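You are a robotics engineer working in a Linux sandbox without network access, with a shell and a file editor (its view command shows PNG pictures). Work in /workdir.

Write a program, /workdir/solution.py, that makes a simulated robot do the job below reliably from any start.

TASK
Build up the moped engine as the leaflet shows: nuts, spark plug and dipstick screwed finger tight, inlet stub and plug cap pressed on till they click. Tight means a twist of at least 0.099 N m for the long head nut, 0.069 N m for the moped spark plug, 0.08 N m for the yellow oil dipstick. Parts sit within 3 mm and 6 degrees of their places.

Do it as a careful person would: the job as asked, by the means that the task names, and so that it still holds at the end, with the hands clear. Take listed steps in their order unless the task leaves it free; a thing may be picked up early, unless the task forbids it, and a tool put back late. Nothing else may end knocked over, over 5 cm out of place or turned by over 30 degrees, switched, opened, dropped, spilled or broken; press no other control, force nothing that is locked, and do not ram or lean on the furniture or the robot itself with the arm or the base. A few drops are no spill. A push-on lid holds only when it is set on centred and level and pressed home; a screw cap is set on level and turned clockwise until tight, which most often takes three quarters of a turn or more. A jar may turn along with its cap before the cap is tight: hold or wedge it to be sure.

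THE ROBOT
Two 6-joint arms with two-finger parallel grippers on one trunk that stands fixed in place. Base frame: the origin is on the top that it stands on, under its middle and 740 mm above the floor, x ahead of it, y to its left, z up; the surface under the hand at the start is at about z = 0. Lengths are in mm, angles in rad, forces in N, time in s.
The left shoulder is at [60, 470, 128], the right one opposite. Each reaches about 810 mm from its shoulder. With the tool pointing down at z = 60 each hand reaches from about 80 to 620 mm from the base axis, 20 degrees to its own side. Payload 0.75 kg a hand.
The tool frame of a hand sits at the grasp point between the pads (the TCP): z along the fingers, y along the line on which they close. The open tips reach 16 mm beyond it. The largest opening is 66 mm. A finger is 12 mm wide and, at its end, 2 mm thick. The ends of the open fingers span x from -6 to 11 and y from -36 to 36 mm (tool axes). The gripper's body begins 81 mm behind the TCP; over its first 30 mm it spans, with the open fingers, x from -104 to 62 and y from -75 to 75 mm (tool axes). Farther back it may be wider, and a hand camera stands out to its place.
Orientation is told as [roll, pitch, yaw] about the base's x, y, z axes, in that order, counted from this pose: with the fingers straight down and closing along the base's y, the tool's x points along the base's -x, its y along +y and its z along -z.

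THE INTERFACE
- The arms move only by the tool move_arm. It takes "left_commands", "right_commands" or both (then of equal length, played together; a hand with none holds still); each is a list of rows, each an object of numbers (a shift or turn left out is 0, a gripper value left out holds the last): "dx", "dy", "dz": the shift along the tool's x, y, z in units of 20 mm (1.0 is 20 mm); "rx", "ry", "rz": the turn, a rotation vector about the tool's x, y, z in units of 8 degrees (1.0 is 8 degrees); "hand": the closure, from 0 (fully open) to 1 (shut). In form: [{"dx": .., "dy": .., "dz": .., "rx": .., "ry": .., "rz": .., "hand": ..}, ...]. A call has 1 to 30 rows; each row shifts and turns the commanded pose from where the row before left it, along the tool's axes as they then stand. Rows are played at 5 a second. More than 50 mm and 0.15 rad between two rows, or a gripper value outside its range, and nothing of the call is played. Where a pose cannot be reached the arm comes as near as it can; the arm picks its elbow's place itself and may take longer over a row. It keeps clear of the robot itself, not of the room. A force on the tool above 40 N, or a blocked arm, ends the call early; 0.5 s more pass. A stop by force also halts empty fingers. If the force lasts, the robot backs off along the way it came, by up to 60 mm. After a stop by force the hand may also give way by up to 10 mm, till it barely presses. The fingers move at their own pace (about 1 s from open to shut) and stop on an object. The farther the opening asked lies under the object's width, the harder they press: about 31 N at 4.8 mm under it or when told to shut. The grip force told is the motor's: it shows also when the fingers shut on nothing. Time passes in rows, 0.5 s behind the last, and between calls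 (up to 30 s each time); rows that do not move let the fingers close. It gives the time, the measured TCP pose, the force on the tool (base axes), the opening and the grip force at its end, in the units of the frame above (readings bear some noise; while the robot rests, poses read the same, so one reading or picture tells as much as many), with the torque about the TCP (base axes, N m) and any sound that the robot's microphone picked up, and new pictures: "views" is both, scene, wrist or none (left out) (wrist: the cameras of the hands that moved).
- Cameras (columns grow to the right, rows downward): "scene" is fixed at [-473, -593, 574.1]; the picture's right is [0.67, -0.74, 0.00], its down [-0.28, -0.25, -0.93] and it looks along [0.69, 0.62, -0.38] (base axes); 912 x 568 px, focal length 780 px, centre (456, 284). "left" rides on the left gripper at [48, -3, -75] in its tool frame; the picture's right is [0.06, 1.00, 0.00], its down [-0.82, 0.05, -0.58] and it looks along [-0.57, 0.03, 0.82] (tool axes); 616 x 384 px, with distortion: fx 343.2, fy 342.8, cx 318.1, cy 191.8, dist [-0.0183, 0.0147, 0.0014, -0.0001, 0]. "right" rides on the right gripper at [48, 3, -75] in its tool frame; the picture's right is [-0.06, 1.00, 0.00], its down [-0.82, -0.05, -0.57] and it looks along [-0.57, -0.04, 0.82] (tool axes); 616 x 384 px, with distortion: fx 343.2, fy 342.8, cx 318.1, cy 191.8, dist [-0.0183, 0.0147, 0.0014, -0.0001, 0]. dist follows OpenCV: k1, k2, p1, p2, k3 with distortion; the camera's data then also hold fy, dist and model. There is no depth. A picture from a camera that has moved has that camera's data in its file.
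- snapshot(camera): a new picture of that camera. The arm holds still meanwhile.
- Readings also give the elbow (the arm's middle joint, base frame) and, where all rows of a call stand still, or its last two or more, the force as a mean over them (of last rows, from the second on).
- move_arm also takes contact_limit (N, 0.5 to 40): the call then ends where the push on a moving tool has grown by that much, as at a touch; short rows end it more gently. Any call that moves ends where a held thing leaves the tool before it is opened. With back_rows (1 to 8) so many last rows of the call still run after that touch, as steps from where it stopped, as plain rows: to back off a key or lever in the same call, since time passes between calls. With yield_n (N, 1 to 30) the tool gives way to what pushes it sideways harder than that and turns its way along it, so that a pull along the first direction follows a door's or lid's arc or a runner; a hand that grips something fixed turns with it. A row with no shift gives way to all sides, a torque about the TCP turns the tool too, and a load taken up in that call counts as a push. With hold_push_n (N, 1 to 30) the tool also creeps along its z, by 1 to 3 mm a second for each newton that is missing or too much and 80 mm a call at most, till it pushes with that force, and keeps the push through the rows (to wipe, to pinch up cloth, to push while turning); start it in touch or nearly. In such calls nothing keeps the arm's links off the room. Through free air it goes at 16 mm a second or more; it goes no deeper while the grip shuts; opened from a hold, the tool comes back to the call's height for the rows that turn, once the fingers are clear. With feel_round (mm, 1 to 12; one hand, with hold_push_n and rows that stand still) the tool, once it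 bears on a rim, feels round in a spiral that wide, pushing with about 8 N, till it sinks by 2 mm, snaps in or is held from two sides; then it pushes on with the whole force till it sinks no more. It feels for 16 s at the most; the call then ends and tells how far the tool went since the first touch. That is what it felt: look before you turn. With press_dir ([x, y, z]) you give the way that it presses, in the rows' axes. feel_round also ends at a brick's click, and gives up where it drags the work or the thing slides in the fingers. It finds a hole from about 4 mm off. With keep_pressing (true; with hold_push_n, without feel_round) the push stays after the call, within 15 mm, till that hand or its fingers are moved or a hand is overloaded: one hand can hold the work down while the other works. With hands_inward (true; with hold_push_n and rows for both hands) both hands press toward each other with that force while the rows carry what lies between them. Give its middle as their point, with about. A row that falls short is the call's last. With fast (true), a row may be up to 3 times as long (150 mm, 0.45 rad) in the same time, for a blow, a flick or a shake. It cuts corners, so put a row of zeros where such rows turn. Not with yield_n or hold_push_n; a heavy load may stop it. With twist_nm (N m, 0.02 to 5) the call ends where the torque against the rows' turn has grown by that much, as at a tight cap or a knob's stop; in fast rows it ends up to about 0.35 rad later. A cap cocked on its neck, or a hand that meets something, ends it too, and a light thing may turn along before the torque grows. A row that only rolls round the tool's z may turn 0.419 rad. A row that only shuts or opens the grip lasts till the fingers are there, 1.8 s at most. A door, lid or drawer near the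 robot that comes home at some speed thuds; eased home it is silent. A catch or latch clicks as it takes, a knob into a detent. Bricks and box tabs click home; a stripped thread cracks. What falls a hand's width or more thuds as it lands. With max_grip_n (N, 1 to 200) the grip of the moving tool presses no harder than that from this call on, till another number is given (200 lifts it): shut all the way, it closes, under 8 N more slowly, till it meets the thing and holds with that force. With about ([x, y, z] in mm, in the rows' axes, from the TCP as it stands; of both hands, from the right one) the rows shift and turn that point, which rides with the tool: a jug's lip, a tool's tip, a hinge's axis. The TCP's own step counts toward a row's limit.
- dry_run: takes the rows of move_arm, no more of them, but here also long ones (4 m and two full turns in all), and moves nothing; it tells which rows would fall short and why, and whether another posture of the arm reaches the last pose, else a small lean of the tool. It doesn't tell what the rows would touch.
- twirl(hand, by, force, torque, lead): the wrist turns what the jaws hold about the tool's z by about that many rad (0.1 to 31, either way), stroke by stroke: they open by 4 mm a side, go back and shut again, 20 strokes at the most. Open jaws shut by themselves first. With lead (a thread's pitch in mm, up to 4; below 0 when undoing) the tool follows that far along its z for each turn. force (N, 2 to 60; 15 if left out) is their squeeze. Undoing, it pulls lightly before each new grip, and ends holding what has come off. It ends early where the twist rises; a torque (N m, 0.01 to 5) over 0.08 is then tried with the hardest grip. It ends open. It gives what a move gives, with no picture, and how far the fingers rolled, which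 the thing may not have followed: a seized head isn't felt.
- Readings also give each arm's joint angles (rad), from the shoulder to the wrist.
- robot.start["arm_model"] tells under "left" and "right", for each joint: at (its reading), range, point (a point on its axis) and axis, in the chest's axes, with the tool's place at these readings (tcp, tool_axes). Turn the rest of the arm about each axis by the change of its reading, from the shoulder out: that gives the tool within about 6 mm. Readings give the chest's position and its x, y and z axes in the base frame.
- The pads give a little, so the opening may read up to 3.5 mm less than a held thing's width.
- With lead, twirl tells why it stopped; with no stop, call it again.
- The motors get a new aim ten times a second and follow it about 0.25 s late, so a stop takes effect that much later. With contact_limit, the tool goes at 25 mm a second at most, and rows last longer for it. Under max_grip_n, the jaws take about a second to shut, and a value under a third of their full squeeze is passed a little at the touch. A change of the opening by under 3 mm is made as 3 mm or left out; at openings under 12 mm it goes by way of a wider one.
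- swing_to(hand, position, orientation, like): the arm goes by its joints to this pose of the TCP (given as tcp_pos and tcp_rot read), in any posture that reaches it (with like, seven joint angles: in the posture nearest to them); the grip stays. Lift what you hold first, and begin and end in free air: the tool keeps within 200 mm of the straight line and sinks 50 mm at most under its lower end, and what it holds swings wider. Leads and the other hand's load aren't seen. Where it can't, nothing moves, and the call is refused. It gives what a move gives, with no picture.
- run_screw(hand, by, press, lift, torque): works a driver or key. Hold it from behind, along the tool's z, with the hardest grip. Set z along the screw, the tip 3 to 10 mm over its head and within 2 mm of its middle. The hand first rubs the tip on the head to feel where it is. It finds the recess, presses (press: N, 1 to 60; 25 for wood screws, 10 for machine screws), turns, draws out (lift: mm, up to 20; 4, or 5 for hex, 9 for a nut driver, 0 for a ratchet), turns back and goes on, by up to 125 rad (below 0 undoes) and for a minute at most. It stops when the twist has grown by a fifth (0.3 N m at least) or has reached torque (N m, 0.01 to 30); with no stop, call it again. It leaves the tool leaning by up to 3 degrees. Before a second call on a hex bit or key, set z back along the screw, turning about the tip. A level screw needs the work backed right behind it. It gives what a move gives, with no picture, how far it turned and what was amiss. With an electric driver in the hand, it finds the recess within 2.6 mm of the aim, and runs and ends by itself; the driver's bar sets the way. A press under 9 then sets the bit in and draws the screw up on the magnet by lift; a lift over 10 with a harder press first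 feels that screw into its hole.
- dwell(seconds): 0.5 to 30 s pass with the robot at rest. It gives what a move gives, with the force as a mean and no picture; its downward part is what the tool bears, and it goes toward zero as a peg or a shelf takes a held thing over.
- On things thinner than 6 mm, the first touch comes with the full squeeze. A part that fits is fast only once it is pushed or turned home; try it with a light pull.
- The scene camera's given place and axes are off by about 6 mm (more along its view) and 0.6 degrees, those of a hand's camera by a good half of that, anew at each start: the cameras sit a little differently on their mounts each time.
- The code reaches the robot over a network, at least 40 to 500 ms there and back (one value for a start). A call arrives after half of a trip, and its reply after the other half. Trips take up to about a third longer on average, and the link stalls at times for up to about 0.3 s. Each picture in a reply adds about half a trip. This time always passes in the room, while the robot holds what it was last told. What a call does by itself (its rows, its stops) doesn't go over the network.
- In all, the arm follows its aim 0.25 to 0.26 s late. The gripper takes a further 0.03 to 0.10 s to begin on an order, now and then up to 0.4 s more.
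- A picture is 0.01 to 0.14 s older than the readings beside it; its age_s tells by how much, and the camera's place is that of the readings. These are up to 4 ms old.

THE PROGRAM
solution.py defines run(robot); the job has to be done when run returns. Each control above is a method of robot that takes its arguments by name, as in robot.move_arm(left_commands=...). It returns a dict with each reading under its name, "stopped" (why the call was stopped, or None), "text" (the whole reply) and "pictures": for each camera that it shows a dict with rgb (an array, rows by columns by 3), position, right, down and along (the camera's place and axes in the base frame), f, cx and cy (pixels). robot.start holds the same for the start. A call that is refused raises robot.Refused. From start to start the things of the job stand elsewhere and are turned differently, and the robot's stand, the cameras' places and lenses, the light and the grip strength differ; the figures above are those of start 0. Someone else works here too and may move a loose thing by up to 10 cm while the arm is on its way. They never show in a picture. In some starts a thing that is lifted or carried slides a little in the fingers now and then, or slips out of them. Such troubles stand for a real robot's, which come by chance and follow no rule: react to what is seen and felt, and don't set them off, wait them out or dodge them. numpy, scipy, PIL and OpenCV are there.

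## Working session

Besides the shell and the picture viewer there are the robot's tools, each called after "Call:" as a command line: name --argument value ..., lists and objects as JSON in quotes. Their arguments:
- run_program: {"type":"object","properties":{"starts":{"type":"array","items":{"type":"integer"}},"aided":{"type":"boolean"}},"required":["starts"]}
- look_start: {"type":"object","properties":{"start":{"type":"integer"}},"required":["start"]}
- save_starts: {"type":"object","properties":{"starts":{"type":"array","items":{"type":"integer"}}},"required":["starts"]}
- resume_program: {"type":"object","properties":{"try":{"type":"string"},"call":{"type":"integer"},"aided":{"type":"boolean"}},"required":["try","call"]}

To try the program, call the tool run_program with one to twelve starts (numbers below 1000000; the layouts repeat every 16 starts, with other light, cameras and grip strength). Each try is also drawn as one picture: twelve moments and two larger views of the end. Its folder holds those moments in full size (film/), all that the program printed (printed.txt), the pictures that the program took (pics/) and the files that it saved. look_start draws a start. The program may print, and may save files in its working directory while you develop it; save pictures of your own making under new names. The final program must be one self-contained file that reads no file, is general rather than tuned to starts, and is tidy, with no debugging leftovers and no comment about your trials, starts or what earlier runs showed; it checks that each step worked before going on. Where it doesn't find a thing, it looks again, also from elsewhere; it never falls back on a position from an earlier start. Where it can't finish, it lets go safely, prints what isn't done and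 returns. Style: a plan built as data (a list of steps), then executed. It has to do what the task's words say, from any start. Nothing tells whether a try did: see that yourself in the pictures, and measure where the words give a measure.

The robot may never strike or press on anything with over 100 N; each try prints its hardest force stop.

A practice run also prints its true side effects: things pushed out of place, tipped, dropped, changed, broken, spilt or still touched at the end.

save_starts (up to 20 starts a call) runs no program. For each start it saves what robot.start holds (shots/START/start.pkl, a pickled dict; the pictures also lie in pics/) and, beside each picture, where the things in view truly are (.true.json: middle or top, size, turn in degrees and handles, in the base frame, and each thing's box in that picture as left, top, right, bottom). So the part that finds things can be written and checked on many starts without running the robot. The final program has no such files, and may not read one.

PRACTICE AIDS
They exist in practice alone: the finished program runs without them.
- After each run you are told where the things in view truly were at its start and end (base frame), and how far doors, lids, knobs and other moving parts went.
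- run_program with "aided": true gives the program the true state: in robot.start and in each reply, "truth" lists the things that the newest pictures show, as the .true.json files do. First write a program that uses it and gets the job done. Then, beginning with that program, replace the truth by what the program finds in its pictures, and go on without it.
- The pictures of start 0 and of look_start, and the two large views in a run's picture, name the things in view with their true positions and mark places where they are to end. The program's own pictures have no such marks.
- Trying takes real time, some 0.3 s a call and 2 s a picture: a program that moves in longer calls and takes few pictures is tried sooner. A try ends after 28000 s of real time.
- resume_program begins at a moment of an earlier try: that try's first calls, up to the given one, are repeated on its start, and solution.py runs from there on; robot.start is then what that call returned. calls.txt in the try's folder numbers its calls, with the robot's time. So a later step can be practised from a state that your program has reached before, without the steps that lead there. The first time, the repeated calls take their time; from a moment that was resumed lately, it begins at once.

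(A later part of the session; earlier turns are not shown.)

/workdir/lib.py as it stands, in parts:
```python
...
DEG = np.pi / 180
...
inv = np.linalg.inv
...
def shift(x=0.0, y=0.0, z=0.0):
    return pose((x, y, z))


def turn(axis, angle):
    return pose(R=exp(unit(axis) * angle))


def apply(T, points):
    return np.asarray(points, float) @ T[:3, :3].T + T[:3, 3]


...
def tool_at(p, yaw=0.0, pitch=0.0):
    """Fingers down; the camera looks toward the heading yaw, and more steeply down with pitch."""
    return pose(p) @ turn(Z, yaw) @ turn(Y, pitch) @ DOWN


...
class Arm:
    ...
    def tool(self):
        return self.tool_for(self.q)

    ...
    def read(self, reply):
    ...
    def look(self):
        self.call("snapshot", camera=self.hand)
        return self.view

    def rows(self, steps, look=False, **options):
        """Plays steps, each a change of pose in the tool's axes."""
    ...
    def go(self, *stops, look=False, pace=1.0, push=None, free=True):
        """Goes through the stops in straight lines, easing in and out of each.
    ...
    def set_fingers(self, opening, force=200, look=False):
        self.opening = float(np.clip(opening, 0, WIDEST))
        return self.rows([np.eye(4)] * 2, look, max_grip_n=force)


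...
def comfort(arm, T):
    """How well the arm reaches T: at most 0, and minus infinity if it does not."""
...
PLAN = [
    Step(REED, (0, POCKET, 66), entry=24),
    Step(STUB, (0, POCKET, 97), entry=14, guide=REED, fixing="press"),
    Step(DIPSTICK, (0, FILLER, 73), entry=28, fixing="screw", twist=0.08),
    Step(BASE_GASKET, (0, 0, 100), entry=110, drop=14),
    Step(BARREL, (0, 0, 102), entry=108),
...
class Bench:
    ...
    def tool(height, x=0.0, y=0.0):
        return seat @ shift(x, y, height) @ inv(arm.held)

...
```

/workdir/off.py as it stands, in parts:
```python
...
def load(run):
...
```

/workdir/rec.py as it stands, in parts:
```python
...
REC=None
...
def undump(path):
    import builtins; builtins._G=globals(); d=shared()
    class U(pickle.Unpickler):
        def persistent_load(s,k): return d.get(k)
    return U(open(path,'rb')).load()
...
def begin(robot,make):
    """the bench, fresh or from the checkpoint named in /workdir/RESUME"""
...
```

```bash
cd /workdir && cat src/70_choice.py src/75_bench.py src/80_hands.py src/85_mount.py
```

```text
# ------------------------------------------------------ choosing how to move

HOVER = 8.0
STANDOFF = 32.0


def best_seat(arm, step, engine, held, opening, space):
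    """The turn of the step's seat at which this hold suits the arm best, with a score, or None."""
    options = []
    for k in range(step.turns):
        seat = engine.T @ step.seat @ turn(Z, 2 * np.pi * k / step.turns)
        low, high = (seat @ shift(z=height) @ inv(held) for height in (step.drop, step.entry + HOVER + 4))
        score = comfort(arm, low) + comfort(arm, high)
        if score > -np.inf:
            room = space.clearance(shift(z=2) @ low, hand_clouds(round(opening)))
            if room > -2.5:
                options.append((score + min(room, 5) / 3, seat))
    return max(options, key=lambda option: option[0], default=None)


def mounting_grips(arm, step, engine, space):
    """The grips with which the arm can mount the step's part."""
    def fits(grip):
        return best_seat(arm, step, engine, inv(grip.T), min(grip.width + 8, WIDEST), space) is not None

    grips = top_grips(step.kind)
    return grips * fits(grips[0]) if step.turns > 4 else list(filter(fits, grips))


def meeting(giver, taker, kind, held, width, grips, space, tries=400):
    """Where in the air the taker can take over the part: its pose, the end taken and one of the grips; or None."""
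    giving = inv(held)
    hand = Space([(hand_shape(round(width)), giving), (hand_shape(round(width + 10)), giving @ shift(z=-10))], table=False)
    grips = [(min(hand.clearance(end @ grip.T @ shift(z=-back), hand_clouds(round(grip.width + 12))) for back in (0, 25)), end, grip)
             for end in ends_of(kind, np.eye(4)) for grip in grips
             if grip.T[:3, 2] @ end[:3, :3].T @ giving[:3, 2] < 0.5]
    grips = sorted((option for option in grips if option[0] > 1), key=lambda option: -option[0])[:8]
    random, options = np.random.default_rng(0), []
    for k in range(tries * bool(grips)):
        room, end, grip = grips[k % len(grips)]
        taking = end @ grip.T
        between = frame(taking[:3, 3], giving[:3, 2] - taking[:3, 2], giving[:3, 2] + taking[:3, 2] + giving[:3, 0] / 50)
        place = frame(random.uniform((150, -120, 170), (300, 120, 360)), Y * SIDE[taker.hand], -Z)
        T = nudge(place, random.normal(0, (0, 0, 0, 0.3, 0.45, 0.5))) @ inv(between)
        score = comfort(giver, T @ giving) + comfort(taker, T @ taking)
        if score > -np.inf:
            options.append((score + comfort(taker, T @ taking @ shift(z=-45)) + min(room, 4) / 4 - T[2, 3] / 500, T, end, grip))
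    for score, T, end, grip in sorted(options, key=lambda option: -option[0])[:20]:
        tools = (T @ giving, T @ giving @ shift(z=-50), T @ end @ grip.T, T @ end @ grip.T @ shift(z=-45))
        if score > -5 and all(space.clearance(tool, hand_clouds(30)) > 20 for tool in tools):
            return T, end, grip
    return None


def parking(arm, picked, space):
    """A pose on the table, in reach of both arms, at which the arm can leave its load much as it was picked."""
    axis = picked[:3, 2]
    tilt = angle_between(axis, Z)
    lying = pose(R=picked[:3, :3]) if abs(axis[2]) > 0.9999 else \
        turn(np.cross(Z, axis), np.round(tilt / (np.pi / 2)) * np.pi / 2 - tilt) @ pose(R=picked[:3, :3])
    shape = arm.load.kind.shape
    lying = pose(-apply(lying, shape.middle) * (1, 1, 0) - Z * apply(lying, shape.corners)[:, 2].min()) @ lying
    spots = [(min(space.free_round(x, y), 70) / 12 + sum(comfort(a, tool_at((x, y, 40))) for a in arm.team.values())
              - norm((x - 160, y)) / 200, x, y) for x in range(80, 330, 12) for y in range(-120, 121, 12)]
    for _, x, y in sorted(spots, reverse=True)[:30]:
        options = []
        for yaw in np.radians(range(0, 360, 30)):
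            T = shift(x, y) @ turn(Z, yaw) @ lying
            tool = T @ inv(arm.held)
            score = comfort(arm, tool) + comfort(arm, shift(z=STANDOFF) @ tool)
            if score > -np.inf and space.clearance(shift(z=8) @ tool, hand_clouds(round(arm.width + 12))) > 4:
                options.append((score, T))
        if options:
            return max(options, key=lambda option: option[0])[1]
    raise Trouble("there is no room to put a part down")


def best_pick(part, final, space, bare):
    """The score, arm, grip, opening and pose of the part with which it gets to its seat most surely.

    final gives each arm's mounting grips; space holds all but the part, and bare only what is mounted.
    Best is a grip that can mount the part; next come a part that is left upright or handed over to be taken
    again, and last one that is laid aside as it is.
    """
    kind, holds, options, best = part.kind, HOLDS[part.kind], [], (-np.inf,)
    own = Space([(kind.shape, np.eye(4))], table=False)
    for T in ends_of(kind, part.T):
        for grip in [*top_grips(kind), *other_grips(kind, T)]:
            tool = T @ grip.T
            for arm in final if tool[2, 2] < -0.6 else ():
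                ease = comfort(arm, tool) - 4 * (1 + tool[2, 2]) - 6 * tool[2, 1] ** 2
                if grip.waist is holds.top:
                    ease -= 0 if grip in final[arm] else 3 if holds.stands else 20
                else:
                    ease -= 4 if final[arm.other] and grip.waist in holds.low else 10
                if ease > -np.inf:
                    options.append((ease, arm, T, grip))
    for ease, arm, T, deepest in sorted(options, key=lambda option: -option[0]):
        if ease < best[0]:
            break
        top = deepest.waist is holds.top
        grip = next((grip for grip in deepest.shallower()
                     if space.clearance(T @ grip.T @ shift(z=-3 * top), hand_clouds(round(grip.width + 4))) > 0.3
                     and (top or own.clearance(grip.T, hand_clouds(round(grip.width + 2))) > -0.3)), None)
        if grip:
            room, opening = widest_room(space, T @ grip.T @ shift(z=-4 - 3 * top), grip.width)
            before = T @ grip.T @ shift(z=-STANDOFF)
            score = ease + comfort(arm, before) - max(4 - room, 0) ** 2 / 3 - max(5.5 - grip.depth, 0) / 2 * (not top)
            if score > best[0] and space.clearance(before, hand_clouds(opening)) > 1:
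                if final[arm.other] and grip.waist in holds.low and \
                        not meeting(arm, arm.other, kind, inv(grip.T), grip.width, final[arm.other], bare, 100):
                    score -= 6
                if score > best[0]:
                    best = score, arm, grip, opening, T
    return best if len(best) > 1 else None


# --------------------------------------------------------------- the bench

# Where each hand looks from at first: x, y, z, and yaw and pitch in degrees.
SURVEY = {
    "left": [(250, 480, 260, 0, 20), (330, 350, 280, -40, -15), (380, 300, 270, -70, 15), (250, 300, 270, 0, 20),
             (140, 320, 250, -50, 15), (130, 200, 260, 0, 25), (140, 130, 250, -65, 20), (250, 130, 280, 0, 20),
             (350, 150, 275, -35, 8), (250, 100, 290, 20, -20), (300, 200, 280, 50, -5), (350, 250, 275, -80, 0)],
    "right": [(250, -330, 250, 0, 20), (420, -300, 230, 0, 20), (330, -250, 260, 50, -15), (380, -180, 255, 60, 10),
              (350, -140, 260, 25, 10), (250, -120, 270, 0, 20), (140, -130, 250, 65, 20), (130, -170, 260, 0, 25),
              (140, -320, 250, 50, 15), (250, -100, 290, 10, -20), (300, -200, 260, 90, 0), (330, -200, 260, -50, -5)]}
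LOOSE = [BARREL, HEAD, BASE_GASKET, HEAD_GASKET, CAP, DIPSTICK, REED, STUB, PLUG, WASHER, NUT]
CREDIBLE = 0.3


class Bench:
    """The two arms, and what is known of the things before them."""

    def __init__(self, robot):
        self.arms = {}
        for hand in SIDE:
            self.arms[hand] = Arm(robot, hand, self.arms)
        self.things = [Thing(STAND, np.eye(4))]
        self.engine = None

    def add(self, kind, T):
        self.things.append(Thing(kind, T))
        return self.things[-1]

    def others(self, *without):
        return [thing for thing in self.things if thing not in without]

    def screens(self, arm, *without):
        """What can hide a thing from the arm's camera."""
        return screens_of(self.others(*without)) + arm_shapes(arm.other)

    def space(self, arm, *without):
        """What the arm has to keep clear of."""
        return Space(self.screens(arm, arm.load, *without))

    def travel(self, arm, goal, look=False):
        arm.go(*route(arm, goal, self.space(arm), carried(arm)), look=look)

    def retire(self, arm):
        if norm(gap(arm.tool, arm.home)[:3]) > 30:
            self.travel(arm, arm.home)

    def survey(self):
        """Looks over the whole bench, calibrates the arms by that, and finds the things."""
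        views = []
        for arm in self.arms.values():
            arm.anchor(arm.home)
        for hand, arm in self.arms.items():
            for x, y, z, yaw, pitch in SURVEY[hand]:
                arm.go(tool_at((x, y, z), yaw * DEG, pitch * DEG), look=True)
                views.append(arm.view)
            arm.go(arm.home)
        calibrate(self.arms, views)
        for arm in self.arms.values():
            balance_colours(arm, views)
        self.engine = self.add(ENGINE, find(ENGINE, views, self.things)[0].T)
        self.engine.mounted = True
        self.add(NEXT_JOB, self.engine.T)
        self.add(LEAFLET, find_leaflet(self.engine, views))
        for kind in [BOARD, RACK] + LOOSE:
            count = max(1, sum(step.kind is kind for step in PLAN))
            for sighting in find(kind, views, self.things, places=2 * count + 3)[:count]:
                if sighting.merit > 0.8 * CREDIBLE:
                    self.add(kind, sighting.T)
        level = levelling([thing for thing in self.things if thing.kind in (ENGINE, BOARD, RACK, BARREL, HEAD)])
        for arm in self.arms.values():
            arm.base = level @ arm.base
        for thing in self.things[1:]:
            thing.T = level @ thing.T

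    def look_from(self, arm, poses, shape, T, without, count=2):
        """Takes pictures of a shape at T from those of the tool's poses that show it best and from different sides."""
        probes = apply(T, shape.points[::len(shape.points) // 40 + 1])
        target, screens, space = probes.mean(0), self.screens(arm, arm.load, without), self.space(arm)
        options, views = [], []
        for tool in poses:
            ease = comfort(arm, tool)
            if ease > -2:
                view = arm.preview(tool)
                shown = view.shows(probes, screens).mean()
                if shown > 0.15 and space.clearance(tool, carried(arm)) > 8:
                    options.append((np.log(shown ** 1.5 / norm(view.eye - target)) + ease / 4, view.eye - target, tool))
        while options and len(views) < count:
            def worth(option):
                apart = min([angle_between(option[1], view.eye - target) for view in views] + [0.6])
                return option[0] + np.log(apart + 0.05) - arm.length(arm.tool, option[2]) / 2500

            tool = options.pop(np.argmax([worth(option) for option in options]))[2]
            try:
                stops = route(arm, tool, space, carried(arm))
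            except Trouble:
                continue
            arm.go(*stops, look=True)
            views.append(arm.view)
        return views

    def inspect(self, arm, thing, distances=(140, 200, 280), count=2):
        """Pictures of a thing from near by."""
        self.retire(arm.other)
        poses = []
        for yaw in np.radians(range(0, 360, 30)):
            for pitch in (-15 * DEG, 10 * DEG):
                for distance in distances:
                    ahead = arm.mount[:3, 3] + unit((-0.3, 0, 1)) * (distance + 0.8 * thing.kind.shape.radius)
                    poses.append(tool_at(thing.middle, yaw, pitch) @ pose(-ahead))
        return self.look_from(arm, poses, thing.kind.shape, thing.T, thing, count)

    def sight(self, part, views, radius):
        """Tells whether the views show a loose part within that radius of where it was, and notes where."""
        kind, screens, (x, y, _) = part.kind, screens_of(self.others(part)), part.middle
        area = WORK_AREA if radius is None else ((x - radius, x + radius), (y - radius, y + radius))
        found = find(kind, views, self.others(part), area, places=3)
        found.append(weightiest(kind, [slide(kind.shape, part.T, views, 4, screens)[1]], views, screens))
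        found = [sighting for sighting in found if sighting.merit > CREDIBLE]
        if found:
            part.T = upright(kind, max(found, key=lambda sighting: sighting.weight).T)
        return bool(found)

    def nearest_arm(self, point):
        return min(self.arms.values(), key=lambda arm: norm(point - SHOULDER[arm.hand]))

    def locate(self, arm, part):
        """Makes sure of where a loose part lies; if it is gone, looks ever farther round."""
        margin = part.kind.shape.radius + 25
        if self.sight(part, self.inspect(arm, part), margin):
            return
        raise Trouble(f"the {part.kind.name} is not to be found")


# --------------------------------------------------- taking and passing parts

def refit_held(arm, reach=6.0):
    """Finds from the arm's last picture how its load sits in the fingers, and tells how well that fits."""
    kind, axis = arm.load.kind, arm.held[:3, 2]
    axes = frame(Z, Y, axis)[:3, [1, 2, 0]]
    spread = (1.5, 0.4, 1.5, 0.03, 0.08, 0.2 if kind.turns == 6 or arm.grip.waist.round else 0.03)
    starts = [arm.held @ turn(Z, spin * DEG) for spin in ((0, 20, 40) if kind.turns == 6 else (0,))]
    view = arm.view.in_hand()
    T, quality, _ = max((fit(kind.shape, T, [view], spread, reach, axes=axes, pivot=arm.grip.at) for T in starts),
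                        key=lambda result: result[1])
    arm.held, arm.load.T = T, arm.tool @ T
    return quality


def close_on(arm, part, T, grip):
    """Goes in to a part at pose T, shuts the fingers on it, and gives its pose in the hand."""
    goal = T @ grip.T
    arm.go(goal @ shift(z=-grip.depth - 10))
    arm.settle(goal @ shift(z=-grip.depth - 10), 0.8)
    arm.go(goal, free=False)
    opening = arm.opening
    if apply(inv(goal), arm.tool[:3, 3])[2] > -4:
        arm.set_fingers(0, HOLDS[part.kind].squeeze)
        if grip.width - 7 < arm.width < grip.width + 2.5:
            pivot, planned = pose(grip.at), inv(grip.T)
            off = gap(planned @ pivot, inv(arm.tool) @ T @ pivot) * (1, 0, 1, 0, 1, 0)
            return nudge(planned @ pivot, off) @ inv(pivot)
        arm.set_fingers(opening)
    arm.go(goal @ shift(z=-STANDOFF), free=False)
    raise Trouble(f"the fingers missed the {part.kind.name}")


def hold(arm, part, grip, held):
    arm.load, arm.grip, arm.held, arm.burden = part, grip, held, HOLDS[part.kind].weight
    part.T = arm.tool @ held


def let_go(arm, back=STANDOFF, margin=5):
    """Opens the fingers a little and draws them off the load."""
    tool, width = arm.tool, arm.width
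    arm.load, arm.burden = None, 0.0
    arm.set_fingers(max(width, arm.grip.width) + 2 * margin)
    arm.go(tool @ shift(z=-back), free=False)


def last_look(bench, arm, part, T, grip, spread):
    """Goes to where the hand sets in for a grip on a part at T, and gives the part's pose as seen from there."""
    bench.travel(arm, T @ grip.T @ shift(z=-STANDOFF), look=True)
    screens = bench.screens(arm, part)
    seen, quality, _ = fit(part.kind.shape, T, [arm.view], spread, 5.0, screens)
    if quality < CREDIBLE:
        raise Trouble(f"the {part.kind.name} is not where it was")
    return spun_like(part.kind, seen, T)


def take(bench, arm, part, grip, opening):
    """Picks up a loose part."""
    bench.retire(arm.other)
    arm.set_fingers(opening)
    part.T = upright(part.kind, last_look(bench, arm, part, part.T, grip, (1.5, 1.5, 0.5, 0.02, 0.02, 0.04)))
    part.picked = part.T
    hold(arm, part, grip, close_on(arm, part, part.T, grip))
    arm.go(arm.tool @ shift(z=-STANDOFF), look=True, free=False)
    refit_held(arm)


def hand_over(bench, giver, T, end, grip):
    """Passes the giver's load, held up at pose T, to the other hand."""
    taker, part = giver.other, giver.load
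    bench.travel(giver, T @ inv(giver.held), look=True)
    refit_held(giver)
    taker.set_fingers(grip.width + 12)
    seen = last_look(bench, taker, part, part.T @ end, grip, (1, 1, 1, 0.03, 0.03, 0.03))
    held = close_on(taker, part, seen, grip)
    let_go(giver, back=50)
    hold(taker, part, grip, held)
    bench.retire(giver)
    taker.look()
    refit_held(taker)


def park(bench, arm):
    """Leaves the arm's load on the table where both arms can get at it."""
    part = arm.load
    goal = parking(arm, part.picked, bench.space(arm)) @ inv(arm.held)
    bench.travel(arm, shift(z=12) @ goal)
    arm.settle(shift(z=12) @ goal, 1.0)
    arm.go(shift(z=-1) @ goal, pace=0.6, free=False)
    let_go(arm)
    part.T = upright(part.kind, part.T)


def bring(bench, step):
    """Gets a part for the step into a hand that can mount it, and gives that arm."""
    bare = Space(screens_of(thing for thing in bench.things if thing.mounted or thing.kind in (LEAFLET, STAND)))
    final = {arm: mounting_grips(arm, step, bench.engine, bare) for arm in bench.arms.values()}

    def pick_for(part):
        return best_pick(part, final, Space(screens_of(bench.others(part))), bare)

    part = None
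    for _ in range(8):
        arm = next((arm for arm in bench.arms.values() if arm.load), None)
        if arm is None:
            picks = [(pick, thing) for thing in ([part] if part else bench.things)
                     if thing.kind is step.kind and not thing.mounted and (pick := pick_for(thing))]
            if not picks:
                raise Trouble(f"no hand can get at the {step.kind.name}")
            pick, part = max(picks, key=lambda option: option[0][0])
            bench.locate(pick[1], part)
            pick = pick_for(part)
            if pick:
                _, arm, grip, opening, part.T = pick
                take(bench, arm, part, grip, opening)
            continue
        if arm.grip in final[arm]:
            return arm
        part, holds = arm.load, HOLDS[step.kind]
        place = arm.grip.waist in holds.low and \
            meeting(arm, arm.other, step.kind, arm.held, arm.grip.width, final[arm.other], Space(screens_of(bench.others(part))))
        if place:
            hand_over(bench, arm, *place)
        else:
            park(bench, arm)
    raise Trouble(f"the {step.kind.name} does not get into the right hand")


# ---------------------------------------------------------------- mounting

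def guide_of(bench, step):
    return next(thing for thing in bench.things if thing.kind is step.guide and thing.mounted)


def line_up(bench, arm, step):
    """Looks at the step's guide with the part in hand, and gives the part's seat."""
    bench.retire(arm.other)
    found = best_seat(arm, step, bench.engine, arm.held, min(arm.width + 10, WIDEST), bench.space(arm))
    if found is None:
        raise Trouble(f"the {step.kind.name} cannot be brought to its seat")
    seat, guide = found[1], guide_of(bench, step)
    mouth = apply(inv(guide.T) @ seat, Z * step.entry)
    shape = guide.kind.shape.around(mouth, 75)
    hover = seat @ shift(z=step.entry) @ inv(arm.held)
    asides = [(0, 0), (25, 0)] if step.kind.small else [(0, 0), (0, 85), (0, -85), (40, 0)]
    poses = [shift(z=height) @ hover @ turn(Z, roll * DEG) @ shift(x, y)
             for height in (20, 45) for roll in (0, 35, -35, 70, -70) for x, y in asides]
    views = bench.look_from(arm, poses, shape, guide.T, guide)
    T, quality, _ = fit(shape, guide.T, views, (1.5, 1.5, 1, 0.004, 0.004, 0.015), 4.0, bench.screens(arm, guide, arm.load), pivot=mouth)
    return T @ inv(guide.T) @ seat


def height_over(seat, arm):
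    return apply(inv(seat), arm.load.T[:3, 3])[2]


def enter(bench, arm, step, seat):
    """Brings the part onto its guide."""
    def tool(height, x=0.0, y=0.0):
        return seat @ shift(x, y, height) @ inv(arm.held)

    bench.travel(arm, tool(step.entry + HOVER), look=True)
    refit_held(arm)
    for radius, angle in [(0, 0)] + [(r, a) for r in (0.9, 1.8) for a in range(0, 360, 60)]:
        x, y, _ = radius * heading(angle * DEG)
        arm.go(tool(step.entry + 4, x, y))
        arm.settle(tool(step.entry + 4, x, y), 0.35)
        arm.go(tool(step.entry - 6, x, y), pace=0.6, free=False, look=True)
        refit_held(arm)
        print('enter', radius, angle, apply(inv(seat), arm.load.T[:3, 3]) - Z * step.entry, arm.wrench[:3])
        if height_over(seat, arm) < step.entry - 3:
            return
    raise Trouble(f"the {step.kind.name} does not go in")


def mount(bench, step):
    arm = bring(bench, step)
    checkpoint(bench, 'brought ' + step.kind.name)
    part = arm.load
    seat = line_up(bench, arm, step)
    enter(bench, arm, step, seat)
    checkpoint(bench, 'entered ' + step.kind.name)
    arm.go(seat @ shift(z=step.drop - 2) @ inv(arm.held), pace=0.6, free=False, look=True)
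    refit_held(arm)
    print('down', apply(inv(seat), arm.load.T[:3, 3]), arm.wrench[:3])
    if step.fixing == "press":
        for push in (6, 12, 20, 28):
            if push == 12: arm.set_fingers(0, 200)
            r = arm.go(seat @ inv(arm.held), push=-Z * push, look=True)
            refit_held(arm)
            print('press', push, apply(inv(seat), arm.load.T[:3, 3]), arm.wrench[:3])
        arm.go(arm.tool, free=False)
    if step.fixing == "screw":
        checkpoint(bench, 'set ' + step.kind.name)
        r = arm.call("twirl", hand=arm.hand, by=20, force=15, torque=0.14, lead=1.0)
        print('twirl', apply(inv(seat), arm.load.T[:3, 3]), r['text'].split('\n')[0])
        arm.load, arm.opening = None, arm.width
        arm.rows([shift(z=-8)] * 5)
        arm.anchor()
    else:
        let_go(arm, back=max(STANDOFF, step.entry - step.drop), margin=4)
    part.mounted, part.T = True, frame(seat[:3, 3], seat[:3, 2], part.T[:3, 0])
    views = bench.inspect(arm, part)
    T, q, _ = max((fit(part.kind.shape, shift(z=z) @ part.T, views, (1, 1, 3, 0.05, 0.05, 0.3), 4.0, bench.screens(arm, part)) for z in (-3, 0, 3, 6, 10)), key=lambda r: r[1])
    shot(part.kind.shape, T, views, bench.screens(arm, part), f'seated {q:.2f}')
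    print('MOUNTED', step.kind.name, apply(inv(seat), T[:3, 3]), angle_between(T[:3, 2], seat[:3, 2]) / DEG, q)
    checkpoint(bench, 'mounted ' + step.kind.name)
```

```bash
cd /workdir && cat rec.py build.py exp/e5.py dv.py dbg.py RESUME; ls runs; cat runs/016_start1/ck/list.txt
```

```text
# ---- development only
import pickle, time, traceback, os, sys
np.set_printoptions(suppress=True,linewidth=200,precision=2)
class Rec:
    def __init__(s,robot,n=0):
        s.r=robot; s.start=robot.start; s.Refused=robot.Refused; s.last=robot.start; s.n=n; s.f=open('log.txt','w'); s.small=open('log.pkl','wb')
    def __getattr__(s,name):
        def f(**kw):
            s.n+=1
            r=getattr(s.r,name)(**kw); s.last=r
            pickle.dump((s.n,name,kw,{k:v for k,v in r.items() if k!='pictures'}),s.small); s.small.flush()
            if name=='snapshot': print(s.n,name,kw,file=s.f,flush=True); return r
            std=('clock','left_','right_','chest','left joints','right joints')
            extra=[l for l in r['text'].split('\n') if l.strip() and not l.startswith(std)]
            h='left' if 'left_commands' in kw or kw.get('hand')=='left' or kw.get('camera')=='left' else 'right'
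            opts={k:v for k,v in kw.items() if not k.endswith('commands') and k not in('position','orientation')}
            print(s.n,r['clock'],name,h,len(kw.get(h+'_commands',())),opts,r[h+'_tcp_pos'],r[h+'_ft_force'],r[h+'_wrist_torque'],r[h+'_gripper_width'],r[h+'_gripper_force'],r['stopped'] or '',*extra,file=s.f,flush=True)
            return r
        return f
REC=None
def note(*a):
    if REC: print('  #',*a,file=REC.f,flush=True)
def shared():
    d={'K'+k.name:k for k in globals().values() if isinstance(k,Kind)}
    for k,h in HOLDS.items():
        for i,w in enumerate([h.top,*h.waists]): d[f'W{k.name}{i}']=w
    d.update({'S'+k.name:k.shape for k in list(d.values()) if isinstance(k,Kind)})
    d.update({f'P{i}':p for i,p in enumerate(PLAN)})
    d['robot']=REC
    return d
def dump(obj,path):
    ids={id(v):k for k,v in shared().items() if v is not None}
    class P(pickle.Pickler):
        def persistent_id(s,o): return ids.get(id(o))
        def reducer_override(s,o):
            if isinstance(o,type) and o.__module__==Arm.__module__ and o.__name__ in globals(): return eval,("__import__('builtins')._G['%s']"%o.__name__,)
            return NotImplemented
    with open(path,'wb') as f: P(f).dump(obj)
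def undump(path):
    import builtins; builtins._G=globals(); d=shared()
    class U(pickle.Unpickler):
        def persistent_load(s,k): return d.get(k)
    return U(open(path,'rb')).load()
def checkpoint(bench,tag):
    os.makedirs('ck',exist_ok=True); dump(bench,f'ck/{REC.n}.pkl'); note('checkpoint',REC.n,tag)
    with open('ck/list.txt','a') as f: print(REC.n,tag,file=f)
def overlay(view,items,centre,half,size=240,text=''):
    uv=view.project(centre); sc=size/2/max(half*view.f/max(view.depth(centre),20),25)
    M=np.array([[sc,0,size/2-sc*uv[0]],[0,sc,size/2-sc*uv[1]]]); im=(255*(cv2.warpAffine(view.rgb,M,(size,size),flags=cv2.INTER_CUBIC)/255.)**.7).astype(np.uint8)
    for shape,T,screens,col in items:
        for p in Edges(shape,T,view,screens).uv[::2]@M[:,:2].T+M[:,2]: cv2.circle(im,(int(p[0]*16),int(p[1]*16)),6,col,-1,cv2.LINE_AA,4)
    im=im[::-1,::-1].copy(); cv2.putText(im,text,(2,12),0,.42,(0,255,0)); return im
_fit,_find,_busy,_count=fit,find,[0],[0]
def shot(shape,T,views,screens,text,extra=None):
    os.makedirs('dbg',exist_ok=True); _count[0]+=1
    pts=apply(T,shape.points); c=(pts.min(0)+pts.max(0))/2; half=np.ptp(shape.points,axis=0).max()*0.62+6
    ims=[overlay(v,[(shape,T,screens,(255,0,255))],c,half,text=f'{REC.n} {text}' if i==0 else '') for i,v in enumerate(views[-3:])]
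    if ims: cv2.imwrite(f'dbg/{REC.n:04d}_{_count[0]:03d}.jpg',np.hstack(ims)[:,:,::-1])
    if extra and os.path.exists('/workdir/KEEP'): dump(extra,f'dbg/{REC.n:04d}_{_count[0]:03d}.pkl')
def fit(shape,T,views,spread,reach=4.0,screens=(),axes=np.eye(3),pivot=None):
    r=_fit(shape,T,views,spread,reach,screens,axes,pivot)
    who=sys._getframe(1).f_code.co_name
    if REC and not _busy[0] and who not in('find_leaflet','<genexpr>','<listcomp>','__init__'):
        p=pose(shape.middle if pivot is None else pivot); d=gap(T@p,r[0]@p)
        note('fit',who,'moved',d[:3].round(1),(d[3:]/DEG).round(1),f'q{r[1]:.2f} n{r[2]:.0f}'); shot(shape,r[0],views,screens,f'{who} {r[1]:.2f}',(shape,T,views,spread,reach,screens,axes,pivot))
    return r
def find(*a,**k):
    _busy[0]+=1
    try: return _find(*a,**k)
    finally: _busy[0]-=1
if 'refit_held' in globals():
    _refit_held=refit_held
    def refit_held(arm,*a,**k):
        before=arm.held; _busy[0]+=1
        try: q=_refit_held(arm,*a,**k)
        finally: _busy[0]-=1
        p=pose(arm.grip.at); d=gap(before@p,arm.held@p); e=gap(inv(arm.grip.T)@p,arm.held@p); v=arm.view.in_hand()
        note('held moved',d[:3].round(1),(d[3:]/DEG).round(1),'off plan',e[:3].round(1),(e[3:]/DEG).round(1),f'q{q:.2f}'); shot(arm.load.kind.shape,arm.held,[v],(),f'held {q:.2f}',(arm.load.kind.shape,before,[v]))
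        return q
def begin(robot,make):
    """the bench, fresh or from the checkpoint named in /workdir/RESUME"""
    global REC
    if robot.start['clock']>0.5:
        path=open('/workdir/RESUME').read().strip(); REC=Rec(robot,int(os.path.basename(path)[:-4])); bench=undump(path)
        for a in bench.arms.values(): a.read(robot.start)
        return bench,True
    REC=Rec(robot); return make(REC),False
import sys,glob
src=''.join(open(f).read() for f in sorted(glob.glob('/workdir/src/*.py')))
open('/workdir/lib.py','w').write(src)
if len(sys.argv)>1 and sys.argv[1]!='final':
    open('/workdir/solution.py','w').write(src+open('/workdir/rec.py').read()+open(sys.argv[1]).read())
elif len(sys.argv)>1: open('/workdir/solution.py','w').write(src)
def run(robot):
    b,resumed=begin(robot,Bench)
    if not resumed: b.survey(); checkpoint(b,'survey')
    for t in b.things:
        if t.mounted and t.kind is REED: t.T=b.engine.T@PLAN[0].seat
    done=sum(t.mounted for t in b.things)-1
    for step in PLAN[done:]:
        print('==',step.kind.name,REC.n,REC.last.get('clock'))
        try: mount(b,step)
        except Trouble as e: print('TROUBLE',REC.n,e); return
"""offline: lib + rec helpers in one namespace"""
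exec(open('/workdir/lib.py').read()+open('/workdir/rec.py').read())
"""dbg.py RUN FROM TO [cols]: montage of the debug crops of calls FROM..TO"""
import sys,glob,cv2,numpy as np
run=sorted(glob.glob(f'/workdir/runs/{sys.argv[1]}*'))[-1]; a,b=int(sys.argv[2]),int(sys.argv[3]); W=int(sys.argv[4]) if len(sys.argv)>4 else 7
t=[]
for f in sorted(glob.glob(run+'/dbg/*.jpg')):
    if a<=int(f.split('/')[-1][:4])<=b:
        im=cv2.imread(f); t+=np.hsplit(im,im.shape[1]//im.shape[0])
while len(t)%W: t.append(t[0]*0)
cv2.imwrite('/tmp/m.png',np.vstack([np.hstack(t[i:i+W]) for i in range(0,len(t),W)])); print(len(t))
/workdir/runs/015_start1/ck/53.pkl
002_start3
003_start0
004_start0
005_start0
006_start0
007_start0
008_start0
009_start0
009_start1
010_start1
011_start0
011_start1
011_start2
011_start3
011_start4
011_start5
011_start6
011_start7
012_start10
012_start11
012_start12
012_start13
012_start14
012_start15
012_start8
012_start9
013_start1
014_start1
015_start1
016_start1
61 brought inlet stub
80 entered inlet stub
91 mounted inlet stub
114 brought dipstick
122 entered dipstick
123 set dipstick
128 mounted dipstick
138 brought green base gasket
145 entered green base gasket
150 mounted green base gasket
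158 brought barrel
166 entered barrel
171 mounted barrel
179 brought copper head gasket
187 entered copper head gasket
192 mounted copper head gasket
203 brought cylinder head
211 entered cylinder head
216 mounted cylinder head
```

```bash
cd /workdir && sed -n '/^216/,$p' runs/016_start1/log.txt | cut -c1-260; cat runs/016_start1/printed.txt | tail -30; ls start0/pics
```

```text
216 640.2 move_arm left 15 {'views': 'wrist'} [274.6, 133.8, 298.2] [0.6, -0.5, 0.0] [-0.01, -0.02, -0.02] 39.8 0.1 
  # checkpoint 216 mounted cylinder head
217 645.1 move_arm left 15 {'views': 'none'} [273.4, 386.3, 293.0] [0.8, -0.7, 1.1] [0.03, 0.03, 0.01] 39.8 0.1 
218 649.4 move_arm right 17 {'views': 'wrist'} [228.5, -161.8, 82.5] [-0.1, 0.9, -1.0] [0.01, 0.02, 0.02] 59.4 0.0 
219 654.3 move_arm right 20 {'views': 'wrist'} [238.2, -159.7, 81.1] [-0.8, -0.3, -0.7] [0.01, -0.07, -0.03] 59.4 0.1 
220 656.1 move_arm right 2 {'views': 'none', 'max_grip_n': 200} [239.2, -158.8, 81.3] [0.9, 1.4, -0.4] [-0.06, 0.0, -0.01] 28.6 0.1 
221 660.4 move_arm right 18 {'views': 'wrist'} [236.1, -149.5, 67.5] [0.4, 2.6, -0.3] [-0.03, -0.03, -0.04] 28.6 0.0 
  # fit last_look moved [ 0.3 -0.2  0.1] [ 0.2 -0.1  0. ] q0.59 n264
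222 662.3 move_arm right 5 {'views': 'none'} [234.3, -151.1, 48.8] [-0.2, 0.6, -0.1] [0.07, -0.01, 0.01] 28.6 0.1 
223 663.8 move_arm right 4 {'views': 'none'} [235.9, -151.7, 50.3] [1.1, 1.4, 0.4] [-0.04, 0.01, 0.05] 28.6 0.0 
224 665.3 move_arm right 4 {'views': 'none'} [234.0, -152.4, 48.7] [-1.3, -1.2, -0.6] [0.0, -0.03, -0.02] 28.6 0.0 
225 666.8 move_arm right 4 {'views': 'none'} [234.7, -151.3, 48.7] [-0.3, -0.3, -0.3] [0.03, 0.03, 0.02] 28.6 0.1 
226 668.5 move_arm right 5 {'views': 'none'} [234.3, -151.8, 33.8] [-0.5, -1.4, -0.2] [0.03, -0.03, -0.01] 28.6 0.1 
227 670.4 move_arm right 2 {'views': 'none', 'max_grip_n': 15} [234.1, -152.3, 33.9] [-0.3, -1.4, -0.5] [0.06, 0.0, -0.01] 15.1 13.9 
228 672.3 move_arm right 6 {'views': 'wrist'} [234.7, -153.2, 64.2] [0.4, -0.6, -0.7] [-0.03, 0.01, -0.05] 15.1 13.3 
  # held moved [-0.4 -0.7 -0.3] [0.  2.  1.5] off plan [-1.1 -0.7 -0.9] [0.  2.  1.5] q0.66
229 675.1 move_arm right 9 {'views': 'none'} [123.7, -100.0, 27.8] [-0.4, -0.3, -0.9] [-0.05, 0.05, -0.03] 15.1 14.0 
230 676.6 move_arm right 4 {'views': 'none'} [123.4, -98.3, 28.2] [-0.7, -0.1, 0.4] [0.01, 0.03, -0.01] 15.1 13.9 
231 678.1 move_arm right 4 {'views': 'none'} [123.9, -98.6, 27.8] [-0.8, -0.9, -0.8] [0.03, -0.03, -0.03] 15.1 13.3 
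232 680.0 move_arm right 6 {'views': 'none'} [124.3, -98.7, 17.9] [-0.1, -1.3, 7.0] [-0.1, 0.08, 0.02] 15.1 13.5 
233 681.3 move_arm right 2 {'views': 'none', 'max_grip_n': 200} [127.9, -100.0, 17.6] [2.1, -2.1, 6.3] [-0.17, 0.08, 0.06] 26.6 0.1 
234 683.2 move_arm right 6 {'views': 'none'} [125.9, -100.5, 47.4] [0.9, 0.1, -1.3] [0.01, 0.01, -0.02] 27.2 0.0 
235 687.4 move_arm right 17 {'views': 'none'} [266.9, -413.5, 288.8] [1.0, 0.3, -0.4] [0.05, 0.02, 0.03] 27.2 0.0 
236 693.3 move_arm left 25 {'views': 'wrist'} [117.6, -91.4, 77.6] [0.0, 2.1, -0.8] [-0.01, -0.04, 0.05] 39.8 0.0 
237 696.9 move_arm left 14 {'views': 'wrist'} [97.6, -93.5, 75.1] [0.0, 2.2, -0.5] [-0.02, 0.0, -0.01] 39.8 0.0 
enter 0.9 60 [ 1.17 -0.73 -4.18] [ 0.6 -0.4  0.3]
down [ 0.1  -1.53  1.33] [-1.3 -0.5  1.1]
press 6 [ 0.62 -0.3   0.92] [-1.  -0.5  5.6]
press 12 [ 0.14 -1.64  1.39] [0.5 2.6 7.7]
press 20 [ 0.89 -1.09  0.11] [ 1.2  0.4 20. ]
press 28 [ 0.98 -1.33 -0.03] [ 1.7  4.9 21.5]
MOUNTED inlet stub [ 1.42  0.07 -1.68] 0.9753283115224971 0.5301294977511303
== dipstick 91 255.4
enter 0 0 [-0.17 -0.51 -7.14] [1.4 3.3 1.1]
down [-1.12 -0.87 10.96] [-1.9 -3.5  6.2]
twirl [ 1.57 -0.55  8.95] clock: 386.0
MOUNTED dipstick [-1.35 -0.71  4.38] 2.3031093992898275 0.5385856468298977
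== green base gasket 128 396.3
enter 0 0 [ 0.87  0.61 -3.9 ] [0.1 0.4 0.9]
down [ 0.08  0.63 16.94] [0.6 0.4 0.4]
MOUNTED green base gasket [-0.23  0.42 -1.19] 0.2034583921201202 0.7038880753883473
== barrel 150 458.2
enter 0 0 [ 1.   -1.39 -6.71] [ 2.9 -2.8 -1. ]
down [ 0.19 -0.8   0.08] [ 0.9 -0.7 -3.1]
MOUNTED barrel [-0.18 -0.27 -0.48] 0.3058131912877952 0.6474940866347257
== copper head gasket 171 514.5
enter 0 0 [ 0.36  0.14 -6.22] [ 1.5 -2.8  0.9]
down [-0.51 -0.32  2.77] [ 0.9 -0.2 -1.9]
MOUNTED copper head gasket [-1.17 -0.47 -0.71] 0.4241166828929727 0.720260465833385
== cylinder head 192 573.5
enter 0 0 [ 0.86 -0.42 -8.83] [-0.5 -1.  -2.4]
down [ 0.34 -0.53 -0.69] [-1.2  1.  -0.3]
MOUNTED cylinder head [-0.01 -0.25 -0.75] 0.5412226065425636 0.6454696360663846
== washer 216 640.2
TROUBLE 237 no hand can get at the washer
000_left.json
000_left.png
000_right.json
000_right.png
000_scene.json
000_scene.png
```

View /workdir/start0/pics/000_scene.png

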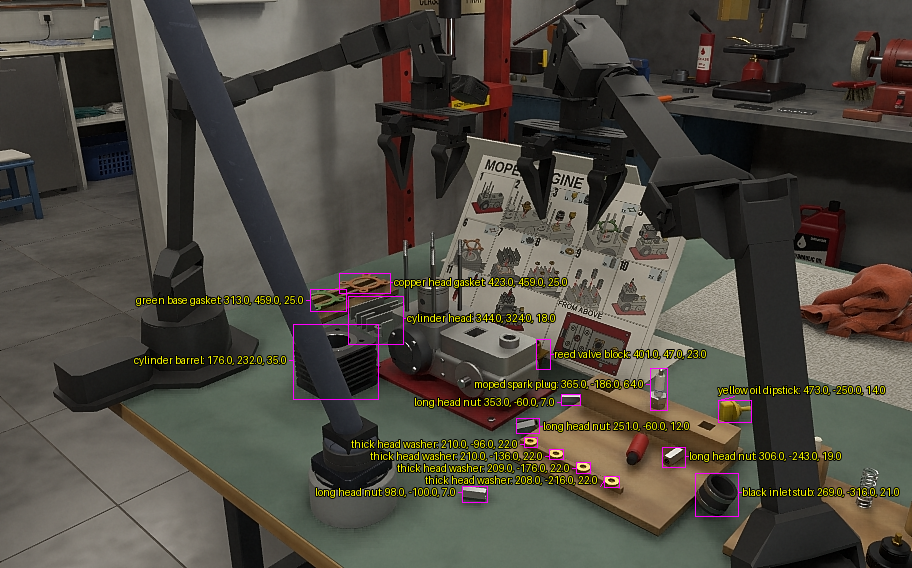

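```bash
cd /workdir && python3 build.py && cat > an17.py <<'E'
exec(open('dv.py').read())
b=undump('runs/016_start1/ck/216.pkl')
for t in b.things: print(t.kind.name,t.mounted,t.T[:3,3].round(1),t.T[:3,2].round(2))
L,R=b.arms['left'],b.arms['right']
for x,y in [(116,-100),(120,-60),(150,-40),(160,0)]:
    print(x,y,[round(max(comfort(a,tool_at((x,y,14),yaw*DEG,p*DEG)) for yaw in range(0,360,30)),2) for a in (L,R) for p in (0,)], [round(max(comfort(a,tool_at((x,y,46),yaw*DEG,p*DEG)) for yaw in range(0,360,30)),2) for a in (L,R) for p in (0,)])
E
python3 an17.py
```

```text
robot's stand False [0. 0. 0.] [0. 0. 1.]
engine True [292.6 110.2  -0.2] [0.   0.01 1.  ]
job next door False [292.6 110.2  -0.2] [0.   0.01 1.  ]
leaflet False [430.8  64.6   1.3] [ 0.01 -0.    1.  ]
parts board False [ 307.2 -233.5   -0.2] [-0.01 -0.    1.  ]
gasket rack False [395.8 447.   -0.8] [ 0.   -0.01  1.  ]
barrel True [292.6 111.3 102. ] [0. 0. 1.]
cylinder head True [292.6 110.8 173.7] [0. 0. 1.]
green base gasket True [292.5 110.7 100. ] [0. 0. 1.]
copper head gasket True [292.8 110.6 171.7] [0.   0.01 1.  ]
plug cap False [ 426.6 -114.     8.2] [-0.96  0.27  0.01]
dipstick True [295.  -34.7  73.3] [0. 0. 1.]
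reed block True [293.9  27.6  66.2] [0.   0.01 1.  ]
inlet stub True [295.3  27.9  96.9] [0.   0.01 1.  ]
spark plug False [ 383.7 -232.4   29.7] [-0.01  0.    1.  ]
washer False [ 227.5 -266.6   18.7] [0.   0.04 1.  ]
washer False [ 226.1 -146.3   19.1] [0. 0. 1.]
washer False [ 226.7 -186.3   19. ] [-0.06 -0.03  1.  ]
washer False [ 227.  -226.4   18.8] [ 0.   -0.02  1.  ]
head nut False [ 305.4 -313.6   17. ] [0.97 0.23 0.05]
head nut False [130.2 121.9   5.7] [0.95 0.31 0.01]
head nut False [113.7  51.8   6.5] [ 0.64  0.77 -0.01]
head nut False [164.1 -16.1   6.2] [-0.82  0.57  0.02]
116 -100 [np.float64(-0.36), np.float64(-0.0)] [np.float64(-0.42), np.float64(-0.0)]
120 -60 [np.float64(-0.0), np.float64(-0.0)] [np.float64(-0.0), np.float64(-0.0)]
150 -40 [np.float64(-0.0), np.float64(-0.0)] [np.float64(-0.0), np.float64(-0.0)]
160 0 [np.float64(-0.0), np.float64(-0.0)] [np.float64(-0.0), np.float64(-0.0)]
```

```bash
cd /workdir && sed -n '/^114 /,/^128 /p' runs/016_start1/log.txt | cut -c1-330; python3 - <<'E'
import json,glob
d=json.load(open(glob.glob('/workdir/shots/1/pics/*scene.true.json')[0]))
print(json.dumps(d)[:3000])
E
```

```text
114 snapshot {'camera': 'right'}
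  # held moved [ 0.  -0.5 -1.2] [ 0.1 -0.1 -0.3] off plan [-0.2 -0.5 -2.4] [ 0.1 -0.3 -0.3] q0.45
  # checkpoint 114 brought dipstick
115 325.0 move_arm right 15 {'views': 'wrist'} [302.0, -42.6, 169.9] [1.2, 3.4, 0.6] [-0.03, 0.02, 0.04] 10.9 29.0 
116 330.9 move_arm right 25 {'views': 'wrist'} [302.3, -42.7, 193.8] [-2.2, -3.0, -0.2] [0.01, 0.01, -0.02] 10.9 29.2 
  # fit line_up moved [ 0.1 -1.5 -0.3] [ 0.3 -0.  -0.3] q0.63 n1336
117 335.3 move_arm right 17 {'views': 'wrist'} [301.9, -43.4, 160.2] [0.6, 1.4, 0.7] [-0.05, 0.02, 0.01] 10.9 28.9 
  # held moved [ 0.  -0.2 -0.1] [-0.2 -1.   0.4] off plan [-0.2 -0.6 -2.6] [-0.2 -1.3  0.1] q0.49
118 337.1 move_arm right 5 {'views': 'none'} [301.4, -44.1, 154.1] [-0.1, -0.4, 0.9] [0.01, 0.0, 0.02] 10.9 29.2 
119 338.6 move_arm right 4 {'views': 'none'} [302.5, -42.6, 154.3] [1.1, 1.6, -0.6] [0.02, -0.03, 0.01] 10.9 28.7 
120 340.2 move_arm right 4 {'views': 'none'} [302.5, -43.6, 154.2] [1.3, 1.5, 0.5] [0.01, -0.01, 0.02] 10.9 28.2 
121 341.7 move_arm right 4 {'views': 'none'} [301.5, -45.5, 156.1] [-0.8, -1.9, 0.2] [-0.03, 0.06, 0.02] 10.9 29.0 
122 343.6 move_arm right 6 {'views': 'wrist'} [302.9, -42.8, 143.8] [1.4, 3.3, 1.1] [0.02, 0.0, 0.02] 10.9 29.1 
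  # held moved [-0.1 -0.   0.2] [-0.2  1.4  0.2] off plan [-0.4 -0.7 -2.4] [-0.4  0.1  0.3] q0.51
  # checkpoint 122 entered dipstick
123 345.9 move_arm right 7 {'views': 'wrist'} [301.7, -43.4, 134.0] [-1.9, -3.5, 6.2] [0.02, 0.02, 0.01] 10.9 28.9 
  # held moved [-0.  0.  0.] [ 0.  -0.2  0.3] off plan [-0.4 -0.6 -2.4] [-0.4 -0.1  0.5] q0.52
  # checkpoint 123 set dipstick
124 386.0 twirl right 0 {'hand': 'right', 'by': 20, 'force': 15, 'torque': 0.14, 'lead': 1.0} [301.0, -44.8, 132.0] [0.7, 1.5, 0.2] [-0.02, 0.0, 0.02] 59.4 0.0 it turns too hard, or the strokes slip, at about 0.12 N m fingers rolled: 3.072 strokes: 4 stopped: it turns too hard, or the strokes slip, at about 0.12 N m
125 387.6 move_arm right 5 {'views': 'none'} [299.4, -44.5, 166.6] [-1.7, -2.1, -1.1] [0.01, -0.03, -0.02] 59.4 0.1 
126 388.6 swing_to right 0 {'hand': 'right'} [299.2, -44.5, 169.7] [-3.1, -4.5, -1.0] [0.04, -0.03, 0.0] 59.4 0.2 
127 391.0 move_arm right 8 {'views': 'wrist'} [296.7, -57.4, 175.0] [0.3, 0.3, 1.2] [0.03, -0.01, -0.02] 59.4 0.1 
128 396.3 move_arm right 22 {'views': 'wrist'} [317.0, -53.3, 171.3] [-0.5, -0.9, -0.9] [0.0, 0.07, 0.01] 59.4 0.1 
{"time_s": 0.0, "things": [{"name": "green base gasket", "centre": [349.0, 432.0, 25.0], "size": [73.0, 71.0, 2.0], "yaw": -84.0, "tilt": 0, "foot_top_z": [24.0, 26.0], "box": [416, 167, 463, 199]}, {"name": "cylinder barrel", "centre": [150.0, 224.0, 35.0], "size": [112.0, 92.0, 70.0], "yaw": 47.0, "tilt": 0, "foot_top_z": [0.0, 70.0], "box": [363, 243, 428, 315]}, {"name": "copper head gasket", "centre": [458.0, 443.0, 25.0], "size": [73.0, 71.0, 2.0], "yaw": -84.0, "tilt": 0, "foot_top_z": [24.0, 26.0], "box": [461, 153, 506, 178]}, {"name": "cylinder head", "centre": [324.0, 265.0, 18.0], "size": [92.0, 92.0, 36.0], "yaw": -65.0, "tilt":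 0, "foot_top_z": [0.0, 36.0], "box": [437, 214, 500, 267]}, {"name": "thick head washer", "centre": [225.0, -152.0, 22.0], "size": [17.0, 17.0, 3.0], "yaw": -90.0, "tilt": 0, "foot_top_z": [20.0, 23.0], "box": [541, 428, 552, 439]}, {"name": "thick head washer", "centre": [225.0, -192.0, 22.0], "size": [17.0, 17.0, 3.0], "yaw": -90.0, "tilt": 0, "foot_top_z": [20.0, 23.0], "box": [556, 449, 567, 460]}, {"name": "thick head washer", "centre": [225.0, -232.0, 22.0], "size": [17.0, 17.0, 3.0], "yaw": -90.0, "tilt": 0, "foot_top_z": [20.0, 23.0], "box": [571, 470, 583, 482]}, {"name": "thick head washer", "centre": [225.0, -272.0, 22.0], "size": [17.0, 17.0, 3.0], "yaw": -90.0, "tilt": 0, "foot_top_z": [20.0, 23.0], "box": [587, 493, 599, 505]}, {"name": "reed valve block", "centre": [134.0, -90.0, 23.0], "size": [36.0, 42.0, 45.0], "yaw": 28.0, "tilt": 0, "foot_top_z": [0.0, 45.0], "box": [457, 410, 492, 441]}, {"name": "long head nut", "centre": [146.0, 121.0, 7.0], "size": [13.0, 15.0, 27.0], "yaw": 104.0, "tilt": 90, "foot_top_z": [0.0, 13.0], "box": [411, 326, 428, 341]}, {"name": "long head nut", "centre": [125.0, 57.0, 7.0], "size": [13.0, 15.0, 27.0], "yaw": 137.0, "tilt": 90, "foot_top_z": [0.0, 13.0], "box": [419, 356, 432, 375]}, {"name": "long head nut", "centre": [315.0, -317.0, 19.0], "size": [13.0, 15.0, 27.0], "yaw": 85.0, "tilt": 90, "foot_top_z": [12.0, 25.0], "box": [653, 488, 673, 507]}, {"name": "long head nut", "centre": [154.0, -13.0, 7.0], "size": [13.0, 15.0, 27.0], "yaw": -129.0, "tilt": 90, "foot_top_z": [0.0, 13.0], "box": [452, 385, 470, 395]}, {"name": "black inlet stub", "centre": [172.0, -244.0, 16.0], "size": [36.0, 36.0, 32.0], "yaw": -81.0, "tilt": 0, "foot_top_z": [0.0, 32.0], "box": [537, 485, 564, 518]}, {"name": "yellow oil dipstick",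 "centre": [406.0, -79.0, 24.0], "size": [28.0, 28.0, 48.0], "yaw": -9.0, "tilt": 180, "foot_top_z": [0.0, 48.0], "box": [604, 341, 623, 364]}, {"name": "moped spark plug", "centre": [381.0, -240.0, 64.0], "size": [24.0, 21.0, 67.0], "yaw": -90.0, "tilt": 0, "foot_top_z": [30.0, 97.0], "box": [661, 406, 679, 434]}]}
```

```bash
cd /workdir && cat > exp/e6.py <<'E'
def run(robot):
    b,resumed=begin(robot,Bench)
    arm=next(a for a in b.arms.values() if a.load)
    step=PLAN[sum(t.mounted for t in b.things)-1]
    total=0
    def show(tag):
        print(tag,REC.n,f'{total:.2f} q5={arm.q[5]:.3f}',apply(inv(b.engine.T),arm.tool[:3,3]),arm.wrench[:3],arm.wrench[3:].round(3).tolist(),arm.width,*[l for l in REC.last['text'].split('\n') if l.startswith('heard')])
    def roll(a,dz=0):
        n=int(abs(a)/0.41)+1
        s=shift(z=dz/n)@turn(Z,a/n)
        arm.rows([s]*n)
        for _ in range(n): arm.aim=arm.aim@s
    show('start')
    for stroke in range(8):
        for k in range(8):
            roll(np.pi/8); total+=np.pi/8; show('turn')
            if abs(arm.wrench[5])>0.3: break
        arm.look(); 
        if k<7: break
        arm.set_fingers(34); show('open')
        roll(-np.pi); show('back')
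        arm.set_fingers(0,look=True); show('shut')
        arm.go(arm.tool,push=-5*Z); show('push')
    arm.set_fingers(34); arm.load=None
    arm.go(arm.tool@shift(z=-25),look=True,free=False)
E
python3 build.py exp/e6.py; echo /workdir/runs/016_start1/ck/123.pkl > RESUME; python3 - <<'E'
exec(open('/workdir/dv.py').read())
b=undump('/workdir/runs/016_start1/ck/123.pkl'); print(b.arms['right'].q)
E
```

```text
[ 1.09  0.48  1.2  -0.09  1.46  0.05]
```

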